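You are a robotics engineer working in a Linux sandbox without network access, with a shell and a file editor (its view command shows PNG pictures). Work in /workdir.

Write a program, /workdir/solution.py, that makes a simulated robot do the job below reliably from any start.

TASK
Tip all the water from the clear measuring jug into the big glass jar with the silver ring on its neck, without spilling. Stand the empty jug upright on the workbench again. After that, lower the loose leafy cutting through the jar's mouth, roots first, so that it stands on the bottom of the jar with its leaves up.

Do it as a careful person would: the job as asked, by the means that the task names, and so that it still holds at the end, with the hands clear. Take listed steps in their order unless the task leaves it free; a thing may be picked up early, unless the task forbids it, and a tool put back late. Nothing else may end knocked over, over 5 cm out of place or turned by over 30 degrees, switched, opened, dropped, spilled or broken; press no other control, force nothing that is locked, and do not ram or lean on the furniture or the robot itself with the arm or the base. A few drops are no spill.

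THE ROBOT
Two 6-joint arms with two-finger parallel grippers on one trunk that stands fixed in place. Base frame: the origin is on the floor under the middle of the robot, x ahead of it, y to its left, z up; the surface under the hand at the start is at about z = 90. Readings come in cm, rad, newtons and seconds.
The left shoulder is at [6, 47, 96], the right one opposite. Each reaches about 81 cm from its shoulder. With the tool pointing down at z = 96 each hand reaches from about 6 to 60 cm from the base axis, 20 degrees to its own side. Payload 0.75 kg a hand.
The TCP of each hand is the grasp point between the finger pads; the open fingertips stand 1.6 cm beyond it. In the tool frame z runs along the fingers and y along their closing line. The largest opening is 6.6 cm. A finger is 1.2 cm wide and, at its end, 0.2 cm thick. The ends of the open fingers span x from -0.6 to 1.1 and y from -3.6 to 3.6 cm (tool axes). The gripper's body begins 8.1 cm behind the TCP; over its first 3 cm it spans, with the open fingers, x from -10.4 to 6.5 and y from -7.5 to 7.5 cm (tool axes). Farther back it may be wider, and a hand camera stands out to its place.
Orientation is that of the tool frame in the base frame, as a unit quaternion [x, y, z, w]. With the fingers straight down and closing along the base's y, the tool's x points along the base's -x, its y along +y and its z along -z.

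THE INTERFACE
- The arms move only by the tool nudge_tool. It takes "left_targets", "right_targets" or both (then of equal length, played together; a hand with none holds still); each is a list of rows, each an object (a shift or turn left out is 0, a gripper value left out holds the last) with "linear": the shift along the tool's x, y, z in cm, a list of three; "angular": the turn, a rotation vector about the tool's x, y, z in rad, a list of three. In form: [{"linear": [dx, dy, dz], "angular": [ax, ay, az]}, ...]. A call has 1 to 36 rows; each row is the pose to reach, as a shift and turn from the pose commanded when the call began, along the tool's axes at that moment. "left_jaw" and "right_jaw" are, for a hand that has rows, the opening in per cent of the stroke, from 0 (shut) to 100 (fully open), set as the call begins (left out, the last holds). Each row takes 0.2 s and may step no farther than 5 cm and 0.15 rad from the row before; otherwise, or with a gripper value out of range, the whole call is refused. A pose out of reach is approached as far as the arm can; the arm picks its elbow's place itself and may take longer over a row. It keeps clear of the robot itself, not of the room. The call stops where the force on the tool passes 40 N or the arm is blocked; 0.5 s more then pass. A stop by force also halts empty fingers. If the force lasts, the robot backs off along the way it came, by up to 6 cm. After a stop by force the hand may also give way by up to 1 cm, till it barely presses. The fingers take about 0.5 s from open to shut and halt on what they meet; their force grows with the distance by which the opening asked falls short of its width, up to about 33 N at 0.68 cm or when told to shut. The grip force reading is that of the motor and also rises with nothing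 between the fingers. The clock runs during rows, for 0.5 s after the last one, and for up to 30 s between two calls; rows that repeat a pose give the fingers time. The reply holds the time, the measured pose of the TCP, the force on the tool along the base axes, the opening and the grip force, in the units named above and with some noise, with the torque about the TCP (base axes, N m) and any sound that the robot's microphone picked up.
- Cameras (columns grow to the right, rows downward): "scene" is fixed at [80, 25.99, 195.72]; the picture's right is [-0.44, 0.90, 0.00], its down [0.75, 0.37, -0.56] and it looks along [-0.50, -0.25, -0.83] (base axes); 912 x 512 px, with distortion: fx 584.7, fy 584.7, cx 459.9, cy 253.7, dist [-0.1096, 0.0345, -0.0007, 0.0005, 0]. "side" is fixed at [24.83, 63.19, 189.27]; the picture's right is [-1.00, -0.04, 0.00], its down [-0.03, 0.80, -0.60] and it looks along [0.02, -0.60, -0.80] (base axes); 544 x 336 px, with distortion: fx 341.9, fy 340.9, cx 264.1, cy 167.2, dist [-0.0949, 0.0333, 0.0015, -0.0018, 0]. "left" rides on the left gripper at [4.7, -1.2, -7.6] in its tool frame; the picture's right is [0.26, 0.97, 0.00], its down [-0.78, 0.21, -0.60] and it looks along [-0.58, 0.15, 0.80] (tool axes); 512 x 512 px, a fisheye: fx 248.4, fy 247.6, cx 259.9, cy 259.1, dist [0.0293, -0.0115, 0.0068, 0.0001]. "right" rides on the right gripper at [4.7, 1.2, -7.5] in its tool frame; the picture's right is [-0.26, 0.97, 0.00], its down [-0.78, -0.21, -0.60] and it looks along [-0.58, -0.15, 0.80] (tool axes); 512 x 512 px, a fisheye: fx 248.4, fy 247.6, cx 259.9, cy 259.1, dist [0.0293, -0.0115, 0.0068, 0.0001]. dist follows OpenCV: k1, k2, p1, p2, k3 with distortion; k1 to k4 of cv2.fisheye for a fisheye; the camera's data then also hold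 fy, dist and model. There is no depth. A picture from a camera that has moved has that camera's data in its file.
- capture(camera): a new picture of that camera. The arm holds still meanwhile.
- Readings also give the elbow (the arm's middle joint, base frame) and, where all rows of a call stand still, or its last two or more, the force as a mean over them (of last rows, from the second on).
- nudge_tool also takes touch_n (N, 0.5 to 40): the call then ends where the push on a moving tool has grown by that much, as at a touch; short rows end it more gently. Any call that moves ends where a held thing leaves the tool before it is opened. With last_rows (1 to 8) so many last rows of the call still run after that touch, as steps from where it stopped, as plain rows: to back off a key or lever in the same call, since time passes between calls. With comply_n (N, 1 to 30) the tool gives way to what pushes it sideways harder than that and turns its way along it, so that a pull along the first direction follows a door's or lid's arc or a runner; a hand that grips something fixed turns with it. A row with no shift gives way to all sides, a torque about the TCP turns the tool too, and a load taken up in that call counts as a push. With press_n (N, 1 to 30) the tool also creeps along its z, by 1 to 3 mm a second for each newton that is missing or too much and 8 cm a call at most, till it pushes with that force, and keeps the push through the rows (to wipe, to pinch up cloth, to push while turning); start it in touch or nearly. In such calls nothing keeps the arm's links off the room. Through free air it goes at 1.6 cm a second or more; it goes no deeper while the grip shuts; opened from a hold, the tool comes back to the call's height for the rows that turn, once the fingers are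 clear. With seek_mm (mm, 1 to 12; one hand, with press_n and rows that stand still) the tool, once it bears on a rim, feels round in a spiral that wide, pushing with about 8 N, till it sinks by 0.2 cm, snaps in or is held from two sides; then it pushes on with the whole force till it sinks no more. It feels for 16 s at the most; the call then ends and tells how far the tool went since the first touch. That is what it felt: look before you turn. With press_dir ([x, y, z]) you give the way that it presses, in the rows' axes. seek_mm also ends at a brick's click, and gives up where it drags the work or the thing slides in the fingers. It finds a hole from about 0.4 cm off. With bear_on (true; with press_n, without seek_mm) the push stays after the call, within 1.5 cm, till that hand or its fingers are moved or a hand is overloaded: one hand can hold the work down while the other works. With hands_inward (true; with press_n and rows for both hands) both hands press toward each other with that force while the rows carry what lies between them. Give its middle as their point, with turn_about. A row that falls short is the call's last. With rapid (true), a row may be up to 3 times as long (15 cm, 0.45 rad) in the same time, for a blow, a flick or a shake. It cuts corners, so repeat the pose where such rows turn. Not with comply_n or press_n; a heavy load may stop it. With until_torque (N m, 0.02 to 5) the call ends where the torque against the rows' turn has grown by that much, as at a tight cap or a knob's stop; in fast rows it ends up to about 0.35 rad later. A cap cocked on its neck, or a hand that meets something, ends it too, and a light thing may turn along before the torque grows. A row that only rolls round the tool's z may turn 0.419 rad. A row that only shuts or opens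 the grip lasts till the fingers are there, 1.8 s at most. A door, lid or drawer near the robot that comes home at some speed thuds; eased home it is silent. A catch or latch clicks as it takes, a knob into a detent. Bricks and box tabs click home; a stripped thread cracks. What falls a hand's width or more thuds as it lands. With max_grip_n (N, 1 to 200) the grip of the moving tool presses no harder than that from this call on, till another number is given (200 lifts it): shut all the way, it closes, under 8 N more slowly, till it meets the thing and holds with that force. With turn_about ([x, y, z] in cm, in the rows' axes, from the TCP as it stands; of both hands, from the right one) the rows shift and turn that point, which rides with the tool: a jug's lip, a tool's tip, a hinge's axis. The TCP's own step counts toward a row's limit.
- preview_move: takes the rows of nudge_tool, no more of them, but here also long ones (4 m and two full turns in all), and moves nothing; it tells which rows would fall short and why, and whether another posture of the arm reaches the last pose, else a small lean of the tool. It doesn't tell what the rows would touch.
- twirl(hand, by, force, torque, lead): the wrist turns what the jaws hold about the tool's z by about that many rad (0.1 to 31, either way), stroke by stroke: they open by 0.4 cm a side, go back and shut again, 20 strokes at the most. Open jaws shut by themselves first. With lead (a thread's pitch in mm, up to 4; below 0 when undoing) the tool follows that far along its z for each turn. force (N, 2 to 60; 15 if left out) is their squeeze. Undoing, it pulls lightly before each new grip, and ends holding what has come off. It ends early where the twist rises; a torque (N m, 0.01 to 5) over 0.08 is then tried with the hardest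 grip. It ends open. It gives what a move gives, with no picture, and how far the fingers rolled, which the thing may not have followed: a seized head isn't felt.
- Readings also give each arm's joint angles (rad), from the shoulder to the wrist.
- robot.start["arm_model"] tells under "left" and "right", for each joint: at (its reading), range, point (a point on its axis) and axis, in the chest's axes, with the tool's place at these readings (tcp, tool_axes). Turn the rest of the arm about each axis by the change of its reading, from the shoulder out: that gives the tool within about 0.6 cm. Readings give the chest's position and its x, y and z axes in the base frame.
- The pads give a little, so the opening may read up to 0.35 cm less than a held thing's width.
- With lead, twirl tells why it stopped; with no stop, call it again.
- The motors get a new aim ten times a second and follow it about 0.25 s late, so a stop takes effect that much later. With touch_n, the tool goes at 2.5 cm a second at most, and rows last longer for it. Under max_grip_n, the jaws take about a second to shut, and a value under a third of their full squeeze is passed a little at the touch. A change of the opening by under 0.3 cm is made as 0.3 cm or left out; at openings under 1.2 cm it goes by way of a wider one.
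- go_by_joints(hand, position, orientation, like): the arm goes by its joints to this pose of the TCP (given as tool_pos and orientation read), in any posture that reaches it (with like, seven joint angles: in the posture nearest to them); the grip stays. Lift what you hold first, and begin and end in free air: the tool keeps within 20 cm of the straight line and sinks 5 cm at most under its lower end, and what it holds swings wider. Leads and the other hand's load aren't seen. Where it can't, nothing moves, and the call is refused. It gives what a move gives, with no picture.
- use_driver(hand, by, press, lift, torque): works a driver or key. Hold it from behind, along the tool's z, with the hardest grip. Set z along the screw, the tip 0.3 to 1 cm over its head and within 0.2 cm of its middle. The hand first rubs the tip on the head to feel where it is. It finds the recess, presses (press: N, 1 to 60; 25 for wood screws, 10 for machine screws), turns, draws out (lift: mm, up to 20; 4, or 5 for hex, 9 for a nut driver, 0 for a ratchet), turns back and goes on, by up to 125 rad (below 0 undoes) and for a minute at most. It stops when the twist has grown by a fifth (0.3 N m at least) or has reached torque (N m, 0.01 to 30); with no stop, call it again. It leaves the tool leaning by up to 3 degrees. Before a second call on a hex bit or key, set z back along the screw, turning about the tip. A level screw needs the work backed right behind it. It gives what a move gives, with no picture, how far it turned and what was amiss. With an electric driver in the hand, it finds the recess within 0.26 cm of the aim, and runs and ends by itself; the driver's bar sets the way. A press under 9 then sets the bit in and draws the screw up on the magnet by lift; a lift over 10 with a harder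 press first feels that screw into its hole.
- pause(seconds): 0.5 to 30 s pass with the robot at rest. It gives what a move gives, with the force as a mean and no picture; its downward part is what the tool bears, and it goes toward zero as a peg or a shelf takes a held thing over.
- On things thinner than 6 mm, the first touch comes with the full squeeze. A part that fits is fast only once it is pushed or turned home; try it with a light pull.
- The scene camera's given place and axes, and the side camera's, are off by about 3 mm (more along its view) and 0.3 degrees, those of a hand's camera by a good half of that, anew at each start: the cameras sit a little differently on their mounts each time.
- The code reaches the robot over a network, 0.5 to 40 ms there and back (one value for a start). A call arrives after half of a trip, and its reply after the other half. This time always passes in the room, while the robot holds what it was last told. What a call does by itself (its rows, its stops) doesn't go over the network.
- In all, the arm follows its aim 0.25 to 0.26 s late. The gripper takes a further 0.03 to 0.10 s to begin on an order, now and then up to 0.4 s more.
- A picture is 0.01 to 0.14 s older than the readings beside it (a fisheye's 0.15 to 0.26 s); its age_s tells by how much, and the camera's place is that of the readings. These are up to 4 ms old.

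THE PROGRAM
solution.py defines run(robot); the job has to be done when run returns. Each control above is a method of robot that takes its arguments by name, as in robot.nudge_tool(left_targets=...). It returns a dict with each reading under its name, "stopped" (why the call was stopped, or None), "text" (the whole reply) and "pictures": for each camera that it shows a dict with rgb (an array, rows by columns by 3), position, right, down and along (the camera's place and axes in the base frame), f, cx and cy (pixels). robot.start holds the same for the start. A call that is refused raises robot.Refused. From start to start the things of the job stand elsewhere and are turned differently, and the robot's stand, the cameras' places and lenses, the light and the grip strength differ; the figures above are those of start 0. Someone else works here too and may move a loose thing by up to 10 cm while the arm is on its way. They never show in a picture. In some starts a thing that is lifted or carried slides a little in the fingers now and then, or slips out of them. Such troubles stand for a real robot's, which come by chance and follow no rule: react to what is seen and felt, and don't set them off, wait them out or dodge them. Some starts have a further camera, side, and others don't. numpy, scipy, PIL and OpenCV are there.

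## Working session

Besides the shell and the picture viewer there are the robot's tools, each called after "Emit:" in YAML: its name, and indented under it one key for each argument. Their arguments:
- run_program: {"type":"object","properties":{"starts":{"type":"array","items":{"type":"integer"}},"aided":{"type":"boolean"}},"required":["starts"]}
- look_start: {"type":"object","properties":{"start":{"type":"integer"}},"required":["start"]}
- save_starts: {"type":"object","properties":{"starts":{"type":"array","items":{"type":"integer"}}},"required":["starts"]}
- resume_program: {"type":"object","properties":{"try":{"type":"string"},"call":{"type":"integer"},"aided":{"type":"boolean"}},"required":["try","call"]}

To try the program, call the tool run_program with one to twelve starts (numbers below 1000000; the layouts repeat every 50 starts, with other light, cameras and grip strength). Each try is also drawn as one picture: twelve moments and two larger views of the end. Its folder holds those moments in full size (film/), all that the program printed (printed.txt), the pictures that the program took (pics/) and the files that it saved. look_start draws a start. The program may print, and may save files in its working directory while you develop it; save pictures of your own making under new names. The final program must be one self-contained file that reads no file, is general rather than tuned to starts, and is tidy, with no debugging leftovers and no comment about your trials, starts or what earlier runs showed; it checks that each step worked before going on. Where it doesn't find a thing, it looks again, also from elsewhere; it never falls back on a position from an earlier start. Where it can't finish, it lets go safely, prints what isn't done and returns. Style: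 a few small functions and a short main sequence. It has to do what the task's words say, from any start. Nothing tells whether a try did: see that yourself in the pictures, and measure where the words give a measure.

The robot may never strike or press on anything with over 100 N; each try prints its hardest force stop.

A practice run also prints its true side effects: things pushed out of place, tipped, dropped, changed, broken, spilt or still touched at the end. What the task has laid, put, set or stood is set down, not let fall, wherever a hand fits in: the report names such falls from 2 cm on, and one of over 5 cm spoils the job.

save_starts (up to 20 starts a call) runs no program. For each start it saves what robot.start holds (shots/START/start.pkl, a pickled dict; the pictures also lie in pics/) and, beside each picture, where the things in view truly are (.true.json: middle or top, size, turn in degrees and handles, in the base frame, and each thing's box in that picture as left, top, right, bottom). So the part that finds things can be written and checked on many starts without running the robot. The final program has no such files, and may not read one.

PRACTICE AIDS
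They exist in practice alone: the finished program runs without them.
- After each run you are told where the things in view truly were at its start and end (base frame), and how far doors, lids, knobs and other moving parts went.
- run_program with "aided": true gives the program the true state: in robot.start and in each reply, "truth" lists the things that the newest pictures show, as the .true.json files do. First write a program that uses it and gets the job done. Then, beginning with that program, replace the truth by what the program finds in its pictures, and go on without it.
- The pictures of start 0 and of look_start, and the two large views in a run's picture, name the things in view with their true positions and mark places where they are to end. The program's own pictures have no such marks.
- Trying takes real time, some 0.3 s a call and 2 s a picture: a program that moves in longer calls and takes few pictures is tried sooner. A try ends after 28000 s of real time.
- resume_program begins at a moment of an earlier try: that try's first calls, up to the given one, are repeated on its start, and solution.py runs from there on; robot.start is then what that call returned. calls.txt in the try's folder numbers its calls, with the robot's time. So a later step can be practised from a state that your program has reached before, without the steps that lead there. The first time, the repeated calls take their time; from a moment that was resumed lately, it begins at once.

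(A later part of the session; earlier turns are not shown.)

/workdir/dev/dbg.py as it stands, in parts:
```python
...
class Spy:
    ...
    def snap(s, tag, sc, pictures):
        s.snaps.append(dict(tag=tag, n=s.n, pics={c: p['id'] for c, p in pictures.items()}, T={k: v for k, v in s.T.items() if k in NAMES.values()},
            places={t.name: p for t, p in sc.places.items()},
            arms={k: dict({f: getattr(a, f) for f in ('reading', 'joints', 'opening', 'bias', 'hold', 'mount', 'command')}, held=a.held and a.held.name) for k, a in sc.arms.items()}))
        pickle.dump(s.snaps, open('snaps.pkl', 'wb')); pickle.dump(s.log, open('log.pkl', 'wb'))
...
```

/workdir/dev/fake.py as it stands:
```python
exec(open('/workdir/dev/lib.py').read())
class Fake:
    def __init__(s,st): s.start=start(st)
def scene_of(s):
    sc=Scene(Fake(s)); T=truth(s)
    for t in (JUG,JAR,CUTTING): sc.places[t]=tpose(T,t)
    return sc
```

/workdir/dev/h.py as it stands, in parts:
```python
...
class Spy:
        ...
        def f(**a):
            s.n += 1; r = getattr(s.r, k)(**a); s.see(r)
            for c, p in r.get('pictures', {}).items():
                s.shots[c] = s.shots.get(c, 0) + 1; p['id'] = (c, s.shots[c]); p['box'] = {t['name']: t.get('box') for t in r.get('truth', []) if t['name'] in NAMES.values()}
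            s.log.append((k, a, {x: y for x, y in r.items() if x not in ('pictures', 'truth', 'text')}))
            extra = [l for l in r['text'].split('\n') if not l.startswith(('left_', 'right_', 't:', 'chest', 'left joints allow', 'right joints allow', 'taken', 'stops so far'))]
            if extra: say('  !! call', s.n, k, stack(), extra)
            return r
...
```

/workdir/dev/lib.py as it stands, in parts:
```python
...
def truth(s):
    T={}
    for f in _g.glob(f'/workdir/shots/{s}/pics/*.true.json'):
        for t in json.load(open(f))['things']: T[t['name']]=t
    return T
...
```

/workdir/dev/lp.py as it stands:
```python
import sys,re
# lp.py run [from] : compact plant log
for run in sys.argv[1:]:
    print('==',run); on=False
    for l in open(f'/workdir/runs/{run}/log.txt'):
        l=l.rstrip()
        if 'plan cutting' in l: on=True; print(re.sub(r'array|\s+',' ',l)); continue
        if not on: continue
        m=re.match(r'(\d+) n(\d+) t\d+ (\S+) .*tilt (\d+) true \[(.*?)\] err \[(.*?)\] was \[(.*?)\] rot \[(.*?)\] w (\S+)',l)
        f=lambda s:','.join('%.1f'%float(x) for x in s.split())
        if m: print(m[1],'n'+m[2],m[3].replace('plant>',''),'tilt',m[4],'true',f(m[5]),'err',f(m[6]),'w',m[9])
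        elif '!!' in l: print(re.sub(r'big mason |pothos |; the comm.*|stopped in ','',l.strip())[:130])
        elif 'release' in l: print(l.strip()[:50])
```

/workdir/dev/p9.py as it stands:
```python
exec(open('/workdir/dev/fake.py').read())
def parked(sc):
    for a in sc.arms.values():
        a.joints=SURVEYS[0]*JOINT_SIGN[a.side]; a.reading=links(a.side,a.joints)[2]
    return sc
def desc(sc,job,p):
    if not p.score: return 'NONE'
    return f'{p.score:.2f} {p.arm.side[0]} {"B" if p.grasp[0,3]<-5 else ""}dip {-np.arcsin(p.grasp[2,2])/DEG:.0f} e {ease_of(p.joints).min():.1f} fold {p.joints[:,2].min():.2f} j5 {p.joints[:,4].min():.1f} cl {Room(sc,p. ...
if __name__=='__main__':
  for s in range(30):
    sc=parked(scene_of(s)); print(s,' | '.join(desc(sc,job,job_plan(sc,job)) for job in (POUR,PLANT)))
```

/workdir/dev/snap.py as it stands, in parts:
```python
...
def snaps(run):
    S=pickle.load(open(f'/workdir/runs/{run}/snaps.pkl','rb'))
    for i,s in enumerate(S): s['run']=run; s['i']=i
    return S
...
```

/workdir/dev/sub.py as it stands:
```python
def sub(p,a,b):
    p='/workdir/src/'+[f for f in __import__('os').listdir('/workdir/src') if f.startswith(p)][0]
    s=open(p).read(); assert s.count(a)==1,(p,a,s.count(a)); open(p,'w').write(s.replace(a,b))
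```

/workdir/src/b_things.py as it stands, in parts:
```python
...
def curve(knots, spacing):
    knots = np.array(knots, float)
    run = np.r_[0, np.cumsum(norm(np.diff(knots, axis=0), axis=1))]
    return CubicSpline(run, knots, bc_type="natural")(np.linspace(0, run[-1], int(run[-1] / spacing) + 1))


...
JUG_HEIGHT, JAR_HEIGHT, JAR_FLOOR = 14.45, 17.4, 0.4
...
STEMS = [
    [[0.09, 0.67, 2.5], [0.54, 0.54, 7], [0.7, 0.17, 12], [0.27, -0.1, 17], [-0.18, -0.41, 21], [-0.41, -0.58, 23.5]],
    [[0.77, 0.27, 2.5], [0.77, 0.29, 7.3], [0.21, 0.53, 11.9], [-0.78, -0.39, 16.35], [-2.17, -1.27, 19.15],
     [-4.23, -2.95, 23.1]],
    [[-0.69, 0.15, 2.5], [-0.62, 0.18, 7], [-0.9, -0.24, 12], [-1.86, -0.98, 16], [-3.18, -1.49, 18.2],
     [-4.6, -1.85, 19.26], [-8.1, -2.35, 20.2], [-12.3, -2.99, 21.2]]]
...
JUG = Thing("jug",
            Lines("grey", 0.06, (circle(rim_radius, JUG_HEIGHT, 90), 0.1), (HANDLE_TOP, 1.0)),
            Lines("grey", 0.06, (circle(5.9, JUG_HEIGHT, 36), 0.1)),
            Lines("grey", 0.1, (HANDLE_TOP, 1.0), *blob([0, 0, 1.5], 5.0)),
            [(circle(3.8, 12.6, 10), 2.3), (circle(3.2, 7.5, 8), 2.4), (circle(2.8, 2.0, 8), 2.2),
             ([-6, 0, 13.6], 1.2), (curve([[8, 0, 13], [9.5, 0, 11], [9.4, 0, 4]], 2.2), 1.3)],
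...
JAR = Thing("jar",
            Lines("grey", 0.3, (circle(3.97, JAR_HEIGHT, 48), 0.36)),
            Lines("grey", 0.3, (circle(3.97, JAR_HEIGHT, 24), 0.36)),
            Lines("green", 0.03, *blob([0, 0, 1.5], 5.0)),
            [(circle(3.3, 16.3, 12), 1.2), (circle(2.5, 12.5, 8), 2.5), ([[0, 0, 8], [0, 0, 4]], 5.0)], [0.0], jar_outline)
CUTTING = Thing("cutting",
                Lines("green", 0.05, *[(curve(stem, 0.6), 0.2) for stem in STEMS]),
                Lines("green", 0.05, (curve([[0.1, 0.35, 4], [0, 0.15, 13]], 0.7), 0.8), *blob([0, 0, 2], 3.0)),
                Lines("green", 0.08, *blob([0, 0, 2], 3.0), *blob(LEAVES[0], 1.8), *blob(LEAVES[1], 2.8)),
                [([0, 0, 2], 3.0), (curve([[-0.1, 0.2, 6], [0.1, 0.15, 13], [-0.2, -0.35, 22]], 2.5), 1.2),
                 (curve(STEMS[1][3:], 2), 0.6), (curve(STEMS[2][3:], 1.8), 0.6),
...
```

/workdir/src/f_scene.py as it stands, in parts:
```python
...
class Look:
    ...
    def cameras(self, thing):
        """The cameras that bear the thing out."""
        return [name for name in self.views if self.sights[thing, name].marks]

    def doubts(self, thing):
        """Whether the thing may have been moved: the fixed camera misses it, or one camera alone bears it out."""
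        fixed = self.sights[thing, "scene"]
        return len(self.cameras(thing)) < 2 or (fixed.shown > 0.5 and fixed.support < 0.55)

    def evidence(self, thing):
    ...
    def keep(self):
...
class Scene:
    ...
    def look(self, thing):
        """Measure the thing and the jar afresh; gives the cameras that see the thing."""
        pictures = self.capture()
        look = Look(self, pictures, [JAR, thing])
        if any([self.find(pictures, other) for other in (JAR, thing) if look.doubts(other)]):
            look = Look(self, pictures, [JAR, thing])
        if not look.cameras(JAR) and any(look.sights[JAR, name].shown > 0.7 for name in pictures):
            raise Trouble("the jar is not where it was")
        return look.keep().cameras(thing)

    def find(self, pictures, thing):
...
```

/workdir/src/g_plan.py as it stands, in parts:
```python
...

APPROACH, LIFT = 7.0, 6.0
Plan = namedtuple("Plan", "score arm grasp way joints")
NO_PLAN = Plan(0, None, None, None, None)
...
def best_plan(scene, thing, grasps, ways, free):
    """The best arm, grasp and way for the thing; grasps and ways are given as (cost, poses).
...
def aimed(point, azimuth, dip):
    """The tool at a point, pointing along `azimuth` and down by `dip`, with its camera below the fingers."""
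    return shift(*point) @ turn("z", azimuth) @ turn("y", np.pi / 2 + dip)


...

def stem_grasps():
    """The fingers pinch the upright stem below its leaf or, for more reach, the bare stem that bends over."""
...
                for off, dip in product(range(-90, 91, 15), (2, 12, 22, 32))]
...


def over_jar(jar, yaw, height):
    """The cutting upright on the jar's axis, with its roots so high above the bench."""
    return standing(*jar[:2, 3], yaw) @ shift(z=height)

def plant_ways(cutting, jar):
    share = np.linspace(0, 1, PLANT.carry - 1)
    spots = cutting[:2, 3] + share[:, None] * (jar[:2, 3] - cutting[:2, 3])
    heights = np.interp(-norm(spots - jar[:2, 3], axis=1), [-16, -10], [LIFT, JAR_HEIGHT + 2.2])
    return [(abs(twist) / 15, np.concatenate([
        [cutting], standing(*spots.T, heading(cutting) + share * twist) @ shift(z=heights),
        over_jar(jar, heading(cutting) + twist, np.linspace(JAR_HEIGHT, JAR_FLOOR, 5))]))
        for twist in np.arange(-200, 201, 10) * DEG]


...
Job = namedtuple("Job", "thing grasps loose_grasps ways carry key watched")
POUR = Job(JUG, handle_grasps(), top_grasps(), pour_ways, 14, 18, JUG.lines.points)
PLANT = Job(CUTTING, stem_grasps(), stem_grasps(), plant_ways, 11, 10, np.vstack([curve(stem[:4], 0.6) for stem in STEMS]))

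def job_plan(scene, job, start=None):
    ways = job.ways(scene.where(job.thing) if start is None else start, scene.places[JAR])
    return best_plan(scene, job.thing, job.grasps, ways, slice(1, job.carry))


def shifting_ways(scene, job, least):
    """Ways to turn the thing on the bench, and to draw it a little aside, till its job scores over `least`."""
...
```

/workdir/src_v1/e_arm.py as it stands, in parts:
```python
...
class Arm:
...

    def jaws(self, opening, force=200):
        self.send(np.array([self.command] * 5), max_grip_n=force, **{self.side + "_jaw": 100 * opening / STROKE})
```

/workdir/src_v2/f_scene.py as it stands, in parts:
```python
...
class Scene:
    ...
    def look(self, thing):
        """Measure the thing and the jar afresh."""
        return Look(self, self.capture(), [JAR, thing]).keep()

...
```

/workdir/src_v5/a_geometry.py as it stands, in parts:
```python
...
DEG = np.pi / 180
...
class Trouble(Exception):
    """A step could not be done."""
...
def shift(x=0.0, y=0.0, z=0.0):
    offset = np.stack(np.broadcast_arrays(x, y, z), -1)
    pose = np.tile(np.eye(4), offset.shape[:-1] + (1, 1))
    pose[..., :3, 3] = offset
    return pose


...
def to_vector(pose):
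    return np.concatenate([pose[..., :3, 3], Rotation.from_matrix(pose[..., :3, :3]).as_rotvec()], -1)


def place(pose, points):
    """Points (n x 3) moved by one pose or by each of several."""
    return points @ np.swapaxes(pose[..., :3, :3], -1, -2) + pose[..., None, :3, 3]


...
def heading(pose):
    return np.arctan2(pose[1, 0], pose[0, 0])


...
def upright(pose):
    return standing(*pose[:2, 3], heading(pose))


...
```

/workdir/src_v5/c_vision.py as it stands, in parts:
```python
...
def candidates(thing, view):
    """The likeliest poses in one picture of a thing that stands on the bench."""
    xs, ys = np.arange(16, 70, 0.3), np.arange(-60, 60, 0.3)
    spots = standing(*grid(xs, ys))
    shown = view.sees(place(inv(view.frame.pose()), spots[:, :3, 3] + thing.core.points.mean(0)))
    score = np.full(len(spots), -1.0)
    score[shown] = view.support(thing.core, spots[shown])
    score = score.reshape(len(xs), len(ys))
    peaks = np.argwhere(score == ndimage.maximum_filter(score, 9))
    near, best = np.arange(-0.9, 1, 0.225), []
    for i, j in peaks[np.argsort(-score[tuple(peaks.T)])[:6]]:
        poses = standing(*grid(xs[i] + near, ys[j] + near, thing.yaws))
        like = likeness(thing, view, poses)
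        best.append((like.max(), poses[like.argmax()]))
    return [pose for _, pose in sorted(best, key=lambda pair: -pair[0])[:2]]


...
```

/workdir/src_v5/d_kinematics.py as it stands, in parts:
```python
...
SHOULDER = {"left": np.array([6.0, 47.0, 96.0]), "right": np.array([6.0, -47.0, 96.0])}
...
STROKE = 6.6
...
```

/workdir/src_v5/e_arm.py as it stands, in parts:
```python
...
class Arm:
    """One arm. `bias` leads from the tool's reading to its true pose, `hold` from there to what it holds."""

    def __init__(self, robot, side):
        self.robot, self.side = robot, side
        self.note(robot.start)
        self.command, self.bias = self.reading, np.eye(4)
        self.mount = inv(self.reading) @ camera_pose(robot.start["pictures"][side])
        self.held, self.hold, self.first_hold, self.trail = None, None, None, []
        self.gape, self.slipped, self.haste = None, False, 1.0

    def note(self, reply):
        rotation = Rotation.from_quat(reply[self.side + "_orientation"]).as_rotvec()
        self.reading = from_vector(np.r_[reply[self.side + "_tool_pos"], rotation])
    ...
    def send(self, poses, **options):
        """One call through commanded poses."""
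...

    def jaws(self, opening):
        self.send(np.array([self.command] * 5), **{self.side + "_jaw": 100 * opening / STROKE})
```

```bash
cd /workdir; python dev/lp.py 016_start0 | cut -c1-170 | head -16;  python dev/lp.py 016_start7 | cut -c1-170 | grep -B8 -A8 "left the tool"; grep -B6 -A10 "left the tool" runs/015_start10/log.txt | cut -c1-250; grep -h "cutting True\|w 0\.[1-9]" /dev/null; grep -H "plant>fetch .* w " runs/01[56]*/log.txt | awk '{for(i=1;i<=NF;i++) if($i=="w") print $1,$(i+1)}' | sed 's/.log.txt:[0-9]*//' | awk '{a[$1]=a[$1]" "$2} END{for(k in a) print k,a[k]}' | sort
```

```text
== 016_start0
 plan cutting 0.12 ('right',  ([-8.9, -3. , 20.4]), 5, 67)
!! call 202 nudge_tool plant>fetch ['row 6 (right hand): the held thing left the tool
release cutting est z 5.14 true 0.0 tilt 0 Fz [-5.
 plan cutting 0.06 ('right',  ([-8.9, -3. , 20.4]), 20, 68)
 plan cutting 0.01 ('right',  ([ 0. , -0.9, 21. ]), 32, 13)
release cutting est z 0.23 true 0.2999999999999971
!! moved 248 cutting [26.6, -23.9, 104.9] 16.0 -> [26.3, -24.7, 104.1] 19.0 tilt 2
!! moved 249 cutting [26.3, -24.7, 104.1] 19.0 -> [25.9, -24.1, 104.2] 19.0 tilt 4
!! moved 250 cutting [25.9, -24.1, 104.2] 19.0 -> [26.3, -25.0, 103.9] 19.0 tilt 0
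 plan cutting 0.13 ('right',  ([-8.9, -3. , 20.4]), -10, 19)
39 n288 fetch tilt 2 true -8.6,-32.0,5.3 err 0.3,0.4,0.1 w 0.0
 plan cutting 0.98 ('right',  ([-8.72, -2.75, 20.75]), -9, 19)
40 n295 fetch tilt 1 true -9.1,-32.3,5.5 err -0.0,-0.2,-0.6 w 0.0
41 n300 fetch tilt 1 true -4.2,-14.0,10.2 err -0.1,-0.0,-0.4 w 0.0
42 n305 fetch tilt 2 true -0.9,-0.4,19.1 err 0.2,-0.0,-0.2 w 0.0
!! moved 219 jar [44.5, 3.2, 99.2] 167.0 -> [43.3, 2.6, 98.7] 168.0 tilt 0
31 n227 let_go>set_down tilt 2 true -9.5,-33.8,1.7 err -0.0,-0.1,0.3 w 0.0
release cutting est z 0.35 true -0.299999999999997
!! moved 232 cutting [33.9, -35.6, 103.8] 66.0 -> [33.9, -35.3, 103.9] 66.0 tilt 0
 plan cutting 0.12 ('right',  ([-8.9, -3. , 20.4]), 5, 66)
38 n275 fetch tilt 1 true -9.8,-32.6,5.6 err -0.1,-0.5,-0.2 w 0.18
 plan cutting 1.0 ('right',  ([-8.6 , -3.03, 20.37]), 6, 65)
39 n281 fetch tilt 0 true -9.6,-32.6,5.8 err -0.3,-0.7,-0.2 w 0.18
!! call 282 nudge_tool plant>fetch ['row 10 (right hand): the held thing left the tool
release cutting est z 6.17 true -0.299999999999997
!! moved 283 cutting [35.1, -31.4, 105.5] 64.0 -> [38.7, -16.3, 103.9] -125.0 tilt 0
 plan cutting 0.15 ('right',  ([ 0. , -0.9, 21. ]), 2, -105)
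46 n327 fetch tilt 6 true -6.1,-21.6,4.7 err -0.0,0.2,-0.1 w 0.0
 plan cutting 0.59 ('right',  ([-0.14, -0.85, 20.85]), 4, -106)
47 n333 fetch tilt 6 true -6.3,-21.6,5.1 err -0.1,-0.6,-0.3 w 0.0
48 n338 fetch tilt 2 true -2.5,-9.0,20.9 err -0.2,-0.1,-0.4 w 0.0
49 n343 fetch tilt 0 true 0.1,0.3,19.8 err -0.1,-0.0,-0.2 w 0.0
8 n60 t108 pour jar/s:1.00*1.0 jar/l:0.14*0.4 jar/r:1.00*1.0 jug/s:0.83*1.0 jug/l:0.66*0.3 jug/r:0.80*0.9 ev 2.6 | tilt 23 true [-5.36 -3.39 21.04] err [ 0.11 -0.07 -0.22] was [-0.   -0.5   0.02] rot [-1.  1. -0.] w 0.87 b [ 0.5  0.1  1.  -2.2  3.8  
9 n67 t116 pour jar/s:1.00*1.0 jar/l:0.22*0.4 jar/r:0.93*1.0 jug/s:0.83*0.9 jug/l:0.66*0.4 jug/r:0.66*1.0 ev 2.3 | tilt 35 true [-3.42 -2.31 21.34] err [ 0.3  -0.11 -0.15] was [ 0.38  0.37 -0.07] rot [-2. -1. -2.] w 0.87 b [ 0.7 -0.1  0.5 -0.5  2.6  
10 n74 t123 pour jar/s:1.00*1.0 jar/l:0.89*0.6 jar/r:0.89*1.0 jug/s:0.76*0.8 jug/l:0.59*0.4 jug/r:0.70*0.9 ev 1.8 | tilt 45 true [-1.71 -1.25 21.22] err [-0.11  0.33 -0.01] was [ 0.16 -0.05  0.06] rot [-0. -0.  1.] w 0.87 b [ 0.4  0.1  0.5 -3.   1.  
11 n81 t132 pour jar/s:1.00*1.0 jar/l:1.00*0.6 jar/r:0.76*1.0 jug/s:0.87*0.7 jug/l:0.61*0.4 jug/r:0.78*0.9 ev 1.6 | tilt 55 true [-0.62 -0.11 21.09] err [ 0.01  0.07 -0.19] was [-0.26 -0.55 -0.45] rot [-2. -0.  0.] w 0.85 b [ 0.5  0.4  0.4 -2.9  3.1 
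12 n88 t143 pour jar/s:0.97*1.0 jar/l:1.00*0.6 jar/r:0.64*1.0 jug/s:0.79*0.5 jug/l:0.66*0.3 jug/r:0.70*0.9 ev 1.2 | tilt 65 true [-0.3   0.38 21.04] err [ 0.13 -0.19  0.06] was [-0.25 -0.56 -0.73] rot [ 0. -1. -0.] w 0.83 b [ 0.4  0.1  0.2 -1.8  0.3 
13 n95 t153 pour jar/s:0.98*1.0 jar/l:0.00*0.2 jar/r:0.67*1.0 jug/s:0.64*0.5 jug/l:0.84*0.3 jug/r:0.69*0.9 ev 1.1 | tilt 78 true [-0.76  0.21 20.44] err [0.11 0.63 0.15] was [-0.38 -0.5   0.03] rot [-2. -0.  2.] w 0.81 b [ 0.5  0.3  0.3 -2.1  0.1 -1.
  !! call 99 nudge_tool pour ['heard: thud', 'stopped in row 8 (left hand): the held thing left the tool; the commanded pose is now the measured one']
  release jug est z 29.03 true -90.5 tilt 114 Fz [4.4, 0.5, -1.1, 4.8, 1.8, 2.6, 1.7]
  !! moved 100 measuring jug [34.1, -24.0, 11.5] 176.0 -> [57.3, -36.1, 4.8] -25.0 tilt 86
  !! call 100 nudge_tool let_go ['heard: thud']
14 n107 t172 let_go jar/s:0.94*0.7 jar/l:1.00*0.4 jar/r:0.96*1.0 ev 3.5 | err [ 0.09 -0.03  0.01  0.13] jar [ 0.09 -0.03] b [ 0.6  0.5  0.3 -2.7  1.  -3. ] [ 0.2 -0.1 -0.2  1.7 -0.2  0.4]
14 n107 t172 let_go jar/s:0.93*0.7 jar/l:1.00*0.4 jar/r:0.97*1.0 cut/s:0.73*1.0 cut/l:0.96*1.0 cut/r:0.47*0.3 ev 2.9 | err [ 0.12 -0.17 -0.03 -0.99] jar [-0.03 -0.08] b [ 0.9  0.5  0.3 -2.7  1.7 -2.3] [ 0.2 -0.  -0.1  2.3 -0.4 -1. ]
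15 n114 t215 pour>survey jar/s:1.00*1.0 jar/l:0.99*1.0 jar/r:0.76*1.0 ev 5.4 | err [-0.19  0.04 -0.    1.43] jar [-0.19  0.04] b [ 0.6  0.4  0.2 -1.4  2.  -2.5] [ 0.1  0.6 -0.1 -2.1  0.1 -0.9]
15 n114 t215 pour>survey jar/s:1.00*1.0 jar/l:0.99*1.0 jar/r:0.75*1.0 cut/s:0.78*1.0 cut/l:0.82*0.5 cut/r:0.99*1.0 ev 3.7 | err [ 0.52 -0.12 -0.04 -0.79] jar [-0.11  0.26] b [ 0.4  0.2  0.1 -1.3  2.4 -3.4] [ 0.   0.3 -0.1 -2.5 -0.  -0.9]
18 n130 t283 let_go jar/s:1.00*1.0 jar/l:1.00*0.8 jar/r:0.97*0.6 ev 4.4 | err [-0.11  0.07  0.01  1.31] jar [-0.11  0.07] b [-0.3  0.4 -0.  -1.9 -1.  -3.5] [ 0.6 -0.1 -0.1 -0.6  2.8  2.1]
18 n130 t283 let_go jar/s:1.00*1.0 jar/l:1.00*0.9 jar/r:0.97*0.5 cut/s:0.74*1.0 cut/l:1.00*0.7 cut/r:0.93*1.0 ev 3.7 | err [ 0.32  0.01 -0.04 -0.1 ] jar [-0.19  0.18] b [-0.3  0.3 -0.1 -1.8 -0.9 -4.2] [ 0.5 -0.4  0.   0.1  2.2 -0.8]
19 n136 t320 pour>survey jar/s:1.00*1.0 jar/l:1.00*1.0 jar/r:0.73*1.0 ev 5.4 | err [-0.24 -0.56 -0.01  0.95] jar [-0.24 -0.56] b [ 0.1  0.3  0.  -0.7  2.1 -3.2] [ 0.1  0.2 -0.  -2.7  0.3 -1.3]
runs/015_start11  0.0 0.0 0.0 0.0
runs/015_start12  0.0 0.0 0.0 0.0
runs/015_start13  0.18 0.18 0.18 0.18
runs/015_start14  0.18 0.18 0.18 0.18 0.18 0.18 0.18 0.18
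runs/015_start2  0.0 0.0 0.0 0.0
runs/015_start26  0.0 0.0 0.0 0.0
runs/015_start3  0.0 0.0 0.0 0.0
runs/015_start4  0.0 0.0 0.0 0.0
runs/015_start5  0.21 0.21 0.21 0.21
runs/015_start8  0.0 0.0 0.0 0.0
runs/016_start0  0.0 0.0 0.0 0.0
runs/016_start10  0.21 0.21 0.21 0.21 0.0
runs/016_start14  0.18 0.18 0.18 0.18 0.18 0.18 0.18 0.18 0.0 0.0 0.0 0.0
runs/016_start15  0.0 0.0 0.0 0.0
runs/016_start16  0.0 0.0 0.0 0.0
runs/016_start17  0.21 0.21 0.21 0.21
runs/016_start18  0.0 0.0 0.0 0.0 0.0 0.0 0.0 0.0
runs/016_start19  0.0 0.0 0.0 0.0
runs/016_start20  0.0 0.0 0.0 0.0 0.0
runs/016_start21  0.0 0.0 0.0 0.0
runs/016_start22  0.0 0.0 0.0 0.0
runs/016_start7  0.0 0.0 0.0 0.0 0.18 0.18 0.0 0.0 0.0 0.0
```

```bash
cd /workdir; cat > dev/g3.py <<'E'
exec(open('/workdir/dev/snap.py').read())
# cutting grasps: opening, force, where the stem lies in the tool frame, over time
for run in sorted(f.split('/')[-2] for a in sys.argv[1:] for f in _g.glob(f'/workdir/runs/{a}*/snaps.pkl')):
    S=snaps(run); log=pickle.load(open(f'/workdir/runs/{run}/log.pkl','rb')); out=[]; last=None
    n=int(run[:3]); fix=shift(.1,-.15) if n<16 else shift(.2,-.5) if n<19 else np.eye(4)
    for s,t in zip(S,S[1:]):
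        for k,a in t['arms'].items():
            if a['held']=='cutting' and s['arms'][k]['held']=='cutting':
                h=a['hold']@fix; g=inv(h)[:3,3]; bare=g[0]<-5
                pts=place(h,curve(STEMS[2 if bare else 0],.1)); p=pts[np.argmin(abs(pts[:,0])+.01*norm(pts,axis=1))]
                r=log[s['n']-1][2] if k+'_gripper_force' in log[s['n']-1][2] else log[s['n']-4][2]
                txt=f"{'B' if bare else ''}z{p[2]:.1f} h{g[2]:.1f} w{s['arms'][k]['opening']:.2f}"
                if last is None: txt=f"[{k[0]} F{r.get(k+'_gripper_force')}] "+txt
                if last is None or norm(g-last[0])>.5 or abs(s['arms'][k]['opening']-last[1])>.05: out.append(txt); last=(g,s['arms'][k]['opening'])
        if not any(a['held'] for a in t['arms'].values()): last=None
    print(run,' '.join(out))
E
python dev/g3.py 013 014 015 016
```

```text
013_start0 [r F27.6] z-0.2 h21.0 w0.00
013_start1 [r F24.1] z-0.0 h21.1 w0.00
013_start26 
013_start29 [r F22.1] z0.0 h21.2 w0.15 [r F22.0] z0.3 h21.4 w0.15 z-0.1 h21.1 w0.15 [r F22.3] z0.4 h22.0 w0.15
013_start6 [r F25.9] z-0.3 h21.4 w0.00
013_start9 [l F32.6] Bz4.2 h22.1 w0.18 Bz4.4 h22.0 w0.18
014_start0 [r F33.3] Bz-0.1 h20.3 w0.16
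014_start1 [r F23.1] z-0.4 h20.9 w0.00
014_start26 
014_start29 [r F17.8] z-0.3 h21.0 w0.00
014_start6 [r F32.6] z-0.5 h20.8 w0.20
014_start9 [l F32.8] Bz-0.7 h20.6 w0.03
015_start10 
015_start11 [r F23.1] z-0.5 h21.4 w0.00
015_start12 [r F27.0] z-0.2 h21.0 w0.00
015_start13 [r F26.6] Bz-1.4 h20.5 w0.18
015_start14 [r F25.5] Bz0.9 h20.5 w0.18 Bz0.3 h20.4 w0.18 [r F25.9] Bz-0.7 h20.4 w0.18
015_start2 [r F20.2] z-0.5 h21.0 w0.00
015_start26 [r F25.7] z-0.4 h20.8 w0.00
015_start3 [r F26.1] z-0.8 h20.9 w0.00
015_start4 [r F21.3] z-0.3 h20.9 w0.00
015_start5 [r F33.1] z-0.4 h20.9 w0.21
015_start7 
015_start8 [r F21.5] z-0.1 h20.9 w0.00
016_start0 [r F33.1] Bz-1.0 h20.7 w0.00
016_start10 [r F27.2] z-0.3 h21.0 w0.21
016_start14 [r F25.9] Bz-1.0 h20.2 w0.18 [r F26.2] Bz-0.9 h20.5 w0.18 Bz-3.1 h20.9 w0.18 Bz1.5 h21.0 w0.18 [r F20.7] z-0.3 h20.7 w0.00 z-0.7 h20.9 w0.00 z-1.0 h21.4 w0.00 z-1.3 h22.0 w0.00
016_start15 [r F22.6] z-0.3 h20.7 w0.00
016_start16 [r F26.7] z-0.3 h21.1 w0.00
016_start17 [r F33.2] z-0.4 h20.7 w0.21 z-0.8 h20.8 w0.21
016_start18 [r F27.2] z-0.3 h21.0 w0.00 z-0.8 h21.1 w0.00 [r F26.5] z-0.3 h20.9 w0.00
016_start19 [l F23.9] z-0.3 h20.9 w0.00 z-0.4 h21.5 w0.00 z-0.6 h20.9 w0.00 z-1.0 h21.3 w0.00 z-1.1 h21.8 w0.00 z-1.3 h21.3 w0.00 z-0.8 h22.6 w0.00
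016_start20 [r F24.4] z-0.1 h21.4 w0.00 z-0.3 h22.3 w0.00 z-0.7 h22.7 w0.00 z-1.2 h22.7 w0.00 [r F24.8] z-0.2 h20.8 w0.00
016_start21 [l F22.5] z-0.2 h20.9 w0.00
016_start22 [r F19.9] z-0.2 h21.0 w0.00
016_start7 [r F26.2] Bz-1.2 h20.2 w0.00 Bz6.8 h19.7 w0.00 [r F29.3] Bz-0.2 h20.4 w0.18 [r F24.5] z-0.2 h20.9 w0.00
```

```bash
cd /workdir; python - <<'E'
import sys; sys.path.insert(0,'dev')
from sub import sub
# vision guard
sub('c','''    score = np.full(len(spots), -1.0)
''','''    if not shown.any():
        return []
    score = np.full(len(spots), -1.0)
''')
# scene
sub('f','''        """Whether the thing may have been moved: the fixed camera misses it, or one camera alone bears it out."""
        fixed = self.sights[thing, "scene"]
        return len(self.cameras(thing)) < 2 or (fixed.shown > 0.5 and fixed.support < 0.55)
''','''        """Whether the thing may have moved: under two cameras bear it out, or not the fixed one, or not its hand's."""
        fixed, holder = self.sights[thing, "scene"], self.scene.holder(thing)
        return (len(self.cameras(thing)) < 2 or (fixed.shown > 0.5 and fixed.support < 0.55)
                or (holder and self.sights[thing, holder.side].support < 0.7))

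    def misses(self, thing):
        return not self.cameras(thing) and any(self.sights[thing, name].shown > 0.7 for name in self.views)
''')
sub('f','''        """Measure the thing and the jar afresh; gives the cameras that see the thing."""''','''        """Measure the thing and the jar afresh."""''')
sub('f','''        if not look.cameras(JAR) and any(look.sights[JAR, name].shown > 0.7 for name in pictures):
            raise Trouble("the jar is not where it was")
        return look.keep().cameras(thing)
''','''        return look.keep()
''')
# arm
sub('e','''        self.held, self.hold, self.first_hold, self.trail = None, None, None, []
''','''        self.held, self.hold, self.first_hold, self.trail, self.spot = None, None, None, [], None
''')
sub('e','''    """One arm. `bias` leads from the tool's reading to its true pose, `hold` from there to what it holds."""
''','''    """One arm. `bias` leads from the tool's reading to its true pose, `hold` from there to what it holds.

    `trail` lists the tool's poses since it took that thing up from `spot`.
    """
''')
sub('e','''    def jaws(self, opening):
        self.send(np.array([self.command] * 5), **{self.side + "_jaw": 100 * opening / STROKE})
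''','''    def jaws(self, opening, force=200):
        self.send(np.array([self.command] * 6), max_grip_n=force, **{self.side + "_jaw": 100 * opening / STROKE})
''')
# plan
sub('g','''def stem_grasps():
    """The fingers pinch the upright stem below its leaf or, for more reach, the bare stem that bends over."""
    straight = [(abs(dip - 22) / 100 + ((off - 10) / 120) ** 2, aimed((-0.2, -0.4, 21.0), (201 + off) * DEG, dip * DEG))
                for off, dip in product(range(-90, 91, 15), (2, 12, 22, 32))]
    return straight + [(1.4, aimed((-9.1, -2.5, 20.4), 9 * DEG, dip * DEG)) for dip in (-10, 5, 20, 35, 50)]
''','''def stem_grasps():
    """The fingers pinch the upright stem below its leaf."""
    return [(abs(dip - 22) / 100 + ((off - 10) / 120) ** 2, aimed((-0.2, -0.4, 21.0), (201 + off) * DEG, dip * DEG))
            for off, dip in product(range(-90, 91, 15), (2, 12, 22, 32))]


def bare_stem_grasps():
    """The fingers pinch the bare stem that bends over: enough to turn the cutting, not to steer its roots."""
    return [(0.7, aimed((-9.1, -2.5, 20.4), 9 * DEG, dip * DEG)) for dip in (-10, 5, 20, 35, 50)]
''')
sub('g','[LIFT, JAR_HEIGHT + 2.2])','[LIFT, JAR_HEIGHT + HOVER])')
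sub('g','APPROACH, LIFT = 7.0, 6.0','APPROACH, LIFT, HOVER = 7.0, 6.0, 3.2')
sub('g','PLANT = Job(CUTTING, stem_grasps(), stem_grasps(), plant_ways, 11, 10, np.vstack([curve(stem[:4], 0.6) for stem in STEMS]))',
'''PLANT = Job(CUTTING, stem_grasps(), stem_grasps() + bare_stem_grasps(), plant_ways, 11, 10,
            np.vstack([curve(stem[:4], 0.6) for stem in STEMS]))''')
E
cat > dev/p12.py <<'E'
exec(open('/workdir/dev/p9.py').read().split("if __name__")[0])
from multiprocessing import Pool
def one(s):
    sc=parked(scene_of(s)); job=PLANT; p=job_plan(sc,job); txt=f'{s} {desc(sc,job,p)}'
    if p.score<.15:
        t=time.time(); ways=shifting_ways(sc,job,3*p.score); q=best_plan(sc,job.thing,job.loose_grasps,ways,slice(0)) if ways else NO_PLAN
        txt+=f'  || turn {len(ways)} '+desc(sc,job,q)
        if q.score:
            d=to_vector(inv(q.way[0])@q.way[-1]); txt+=f' by {norm(d[:2]):.0f} {d[5]/DEG:.0f} -> '; sc.places[CUTTING]=upright(q.way[-1]); txt+=desc(sc,job,job_plan(sc,job))[:12]+f' t{time.time()-t:.0f}'
    return txt
with Pool(2) as P: print('\n'.join(P.map(one,range(30),1)))
E
OMP_NUM_THREADS=1 OPENBLAS_NUM_THREADS=1 python dev/p12.py
```

```text
0 0.01 r dip 2 e 0.1 fold 0.66 j5 0.3 cl 1.2  || turn 7 0.04 r dip 32 e 1.0 fold 1.48 j5 1.7 cl 16.1 by 10 -0 -> 0.15 l dip 1 t4
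1 0.20 r dip 2 e 0.7 fold 1.07 j5 0.5 cl 1.3
2 0.38 r dip 12 e 0.6 fold 1.05 j5 0.4 cl 2.0
3 0.28 r dip 12 e 0.6 fold 1.03 j5 0.5 cl 2.2
4 0.37 r dip 12 e 0.6 fold 1.05 j5 0.5 cl 2.1
5 0.47 r dip 12 e 0.7 fold 1.10 j5 0.5 cl 2.0
6 0.55 r dip 12 e 0.9 fold 1.15 j5 0.5 cl 2.0
7 0.07 r dip 2 e 0.4 fold 0.94 j5 0.4 cl 1.2  || turn 0 NONE
8 0.76 r dip 22 e 1.0 fold 1.19 j5 0.6 cl 2.6
9 NONE  || turn 15 0.09 r dip 22 e 1.2 fold 1.27 j5 1.0 cl 13.8 by 10 60 -> 0.36 l dip 1 t4
10 0.07 r dip 2 e 0.4 fold 0.92 j5 0.3 cl 1.1  || turn 0 NONE
11 0.22 r dip 12 e 0.4 fold 0.97 j5 0.4 cl 2.1
12 0.19 r dip 2 e 0.7 fold 1.10 j5 0.5 cl 1.4
13 0.02 r dip 2 e 0.1 fold 0.70 j5 0.3 cl 1.3  || turn 0 NONE
14 0.08 r dip 12 e 0.2 fold 0.92 j5 0.3 cl 2.2  || turn 2 0.04 r Bdip 35 e 1.2 fold 1.78 j5 0.5 cl 14.2 by 10 60 -> 0.26 l dip 1 t5
15 0.18 r dip 2 e 0.6 fold 1.05 j5 0.5 cl 1.3
16 0.92 r dip 22 e 1.2 fold 1.26 j5 0.7 cl 2.6
17 0.24 r dip 12 e 0.4 fold 0.94 j5 0.4 cl 2.0
18 0.29 r dip 12 e 0.4 fold 0.95 j5 0.4 cl 2.0
19 0.12 l dip 2 e 0.4 fold 0.92 j5 0.3 cl 1.4  || turn 0 NONE
20 0.14 r dip 2 e 0.5 fold 0.99 j5 0.4 cl 1.2  || turn 0 NONE
21 0.24 l dip 12 e 0.4 fold 0.93 j5 0.4 cl 2.0
22 0.25 r dip 12 e 0.5 fold 1.02 j5 0.5 cl 2.0
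23 0.64 r dip 12 e 1.0 fold 1.20 j5 0.5 cl 2.0
24 0.05 r dip 2 e 0.2 fold 0.82 j5 0.3 cl 1.2  || turn 0 NONE
25 0.37 r dip 12 e 0.8 fold 1.11 j5 0.6 cl 2.1
26 0.01 r dip 2 e 0.0 fold 0.62 j5 0.3 cl 1.5  || turn 0 NONE
27 0.52 r dip 12 e 0.9 fold 1.15 j5 0.5 cl 2.0
28 0.16 l dip 12 e 0.2 fold 0.86 j5 0.3 cl 2.1
29 0.49 r dip 12 e 0.7 fold 1.09 j5 0.5 cl 2.1
```

```bash
cd /workdir; cat dev/clut.py | head -30; python - <<'E'
exec(open('/workdir/dev/fake.py').read())
for s in range(30):
    sc=scene_of(s); P=sc.places
    f=lambda t:'%5.1f %5.1f %4.0f'%(*P[t][:2,3],heading(P[t])/DEG)
    d=lambda t,side:norm(P[t][:2,3]-SHOULDER[side][:2])
    print('%2d'%s,'jug',f(JUG),'| jar',f(JAR)[:11],'| cut',f(CUTTING),'| jar from r %.0f l %.0f, cut from l %.0f'%(d(JAR,'right'),d(JAR,'left'),d(CUTTING,'left')))
T=truth(0); print([k for k in T])
E
```

```text
exec(open('/workdir/dev/lib.py').read())
import collections
D=collections.defaultdict(list)
for s in range(30):
    T=truth(s); P=np.array([tpose(T,t)[:2,3] for t in NAMES]); back=P[:,0].max()
    for n,t in T.items():
        if n in NAMES.values() or 'size' not in t: continue
        c=np.array(t.get('centre',t.get('top'))); sz=np.array(t['size'])
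        D[n].append((c[0]-back,c[1],t['foot_top_z'][1]-90 if 'foot_top_z' in t else c[2]-90,sz[0],sz[1],norm(P-c[:2],axis=1).min(),back))
for n,v in D.items():
    v=np.array(v); print(f'{n:32} n={len(v):2} dx {v[:,0].min():5.0f}..{v[:,0].max():4.0f} y {v[:,1].min():4.0f}..{v[:,1].max():4.0f} top {v[:,2].max():4.1f} size {v[:,3].max():.0f}x{v[:,4].max():.0f} near {v[:,5].min():.0f}')
 0 jug  28.4  34.2   92 | jar  38.8   9.8 | cut  32.5 -27.9   47 | jar from r 66 l 50, cut from l 79
 1 jug  48.5  29.5 -170 | jar  48.1  -4.6 | cut  46.2 -28.1  -78 | jar from r 60 l 67, cut from l 85
 2 jug  41.7  25.4  155 | jar  35.1   1.1 | cut  34.7 -15.2  134 | jar from r 56 l 54, cut from l 68
 3 jug  30.4  21.2  -82 | jar  40.7  -2.7 | cut  38.5 -18.4  -19 | jar from r 56 l 61, cut from l 73
 4 jug  46.7  28.3  -92 | jar  40.5  -2.7 | cut  36.2 -39.2  164 | jar from r 56 l 61, cut from l 91
 5 jug  38.5  26.0  170 | jar  31.6   1.7 | cut  24.7 -24.2  139 | jar from r 55 l 52, cut from l 74
 6 jug  43.7  23.1  -69 | jar  36.7  -2.8 | cut  38.0 -20.8  170 | jar from r 54 l 59, cut from l 75
 7 jug  35.2  24.5 -178 | jar  43.3   2.6 | cut  34.3 -30.6   67 | jar from r 62 l 58, cut from l 83
 8 jug  33.5  34.1 -158 | jar  28.5  -8.6 | cut  32.3 -21.2   77 | jar from r 45 l 60, cut from l 73
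 9 jug  35.6  33.9   -5 | jar  42.6  18.0 | cut  34.2 -21.4  -80 | jar from r 75 l 47, cut from l 74
10 jug  48.7  30.2 -128 | jar  39.8   5.3 | cut  36.8 -29.3  103 | jar from r 62 l 54, cut from l 82
11 jug  33.4  35.7  -55 | jar  34.8   3.4 | cut  34.4 -13.3  -23 | jar from r 58 l 52, cut from l 67
12 jug  44.0  22.6  180 | jar  44.3  -1.6 | cut  40.0 -24.9  -53 | jar from r 59 l 62, cut from l 80
13 jug  36.5  30.0    6 | jar  43.8   6.5 | cut  45.5 -25.1  -47 | jar from r 66 l 55, cut from l 82
14 jug  30.6  35.3   75 | jar  33.1   6.1 | cut  39.5 -20.6   15 | jar from r 60 l 49, cut from l 75
15 jug  39.1  23.6   14 | jar  39.3   2.3 | cut  40.3 -13.8 -179 | jar from r 59 l 56, cut from l 70
16 jug  34.5  14.8  179 | jar  29.8  -8.7 | cut  29.0 -25.7  113 | jar from r 45 l 61, cut from l 76
17 jug  33.0  33.7  -63 | jar  32.3   4.6 | cut  29.7 -32.8  105 | jar from r 58 l 50, cut from l 83
18 jug  42.1  28.1   80 | jar  31.1   5.2 | cut  34.4 -22.4 -119 | jar from r 58 l 49, cut from l 75
19 jug  41.6  33.5  -21 | jar  45.7   2.9 | cut  33.9 -14.8  108 | jar from r 64 l 59, cut from l 68
20 jug  33.9  31.9  100 | jar  36.8   6.1 | cut  45.0 -20.5  -91 | jar from r 61 l 51, cut from l 78
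21 jug  29.6  26.6  115 | jar  36.5   5.7 | cut  29.9 -16.0   66 | jar from r 61 l 51, cut from l 67
22 jug  49.9  25.8  167 | jar  38.8  -0.9 | cut  41.1 -13.8   66 | jar from r 57 l 58, cut from l 70
23 jug  35.4  15.3   13 | jar  30.8  -0.5 | cut  29.1 -27.2  142 | jar from r 53 l 54, cut from l 78
24 jug  33.3  32.2  100 | jar  38.9   7.6 | cut  34.0 -27.6 -148 | jar from r 64 l 51, cut from l 80
25 jug  37.7  15.4   92 | jar  31.9   0.2 | cut  29.4 -22.8   61 | jar from r 54 l 53, cut from l 74
26 jug  46.0  25.9 -176 | jar  55.9  -3.5 | cut  58.7 -24.7  -71 | jar from r 66 l 71, cut from l 89
27 jug  39.6  29.9 -150 | jar  30.7   1.3 | cut  35.6 -15.0  176 | jar from r 54 l 52, cut from l 69
28 jug  35.7  37.0  -48 | jar  37.4   4.8 | cut  34.0 -15.5  121 | jar from r 61 l 53, cut from l 69
29 jug  37.6  15.4  -59 | jar  39.7  -3.8 | cut  39.1 -19.6  171 | jar from r 55 l 61, cut from l 74
['measuring jug', 'big mason jar', 'workbench top', 'pothos cutting', 'mason jar', 'bottle opener', '4 mm heat-shrink tube', 'key ring', '9 mm heat-shrink tube', 'kitchen scale tare button']
```

```bash
cd /workdir; python dev/clut.py; python - <<'E'
exec(open('/workdir/dev/lib.py').read())
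for s in (0,5,13,26,8): print(truth(s)['workbench top'])
E
```

```text
workbench top                    n=30 dx    15..  28 y  -28.. -13 top  0.0 size 124x69 near 15
mason jar                        n=30 dx   -11..   0 y   -9..  18 top  0.4 size 6x6 near 0
bottle opener                    n=30 dx    -8..   5 y   50..  65 top  1.2 size 6x2 near 21
4 mm heat-shrink tube            n=15 dx     8..  21 y   49..  67 top  0.8 size 0x4 near 25
9 mm heat-shrink tube            n=14 dx    16..  23 y   55..  63 top  0.9 size 1x4 near 31
pliers                           n=28 dx     8..  21 y  -54.. -39 top  1.7 size 17x4 near 22
jar ring                         n= 4 dx    -9..   0 y   -9..  18 top 17.6 size 9x9 near 0
{'name': 'workbench top', 'top': [58.5, -18.0, 90.0], 'size': [124.0, 69.0], 'yaw': -90.0}
{'name': 'workbench top', 'top': [58.5, -23.0, 90.0], 'size': [124.0, 69.0], 'yaw': -90.0}
{'name': 'workbench top', 'top': [63.5, -18.0, 90.0], 'size': [124.0, 69.0], 'yaw': -90.0}
{'name': 'workbench top', 'top': [73.5, -23.0, 90.0], 'size': [124.0, 69.0], 'yaw': -90.0}
{'name': 'workbench top', 'top': [58.5, -18.0, 90.0], 'size': [124.0, 69.0], 'yaw': -90.0}
```

```bash
cd /workdir; python - <<'E'
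import cv2,glob,numpy as np
ims=[cv2.resize(cv2.imread(glob.glob(f'/workdir/shots/{s}/pics/*scene.png')[0]),(684,384)) for s in (13,26,0,9)]
cv2.imwrite('/workdir/pics/a.png',np.vstack([np.hstack(ims[:2]),np.hstack(ims[2:])]))
E
```

```text
(no output)
```

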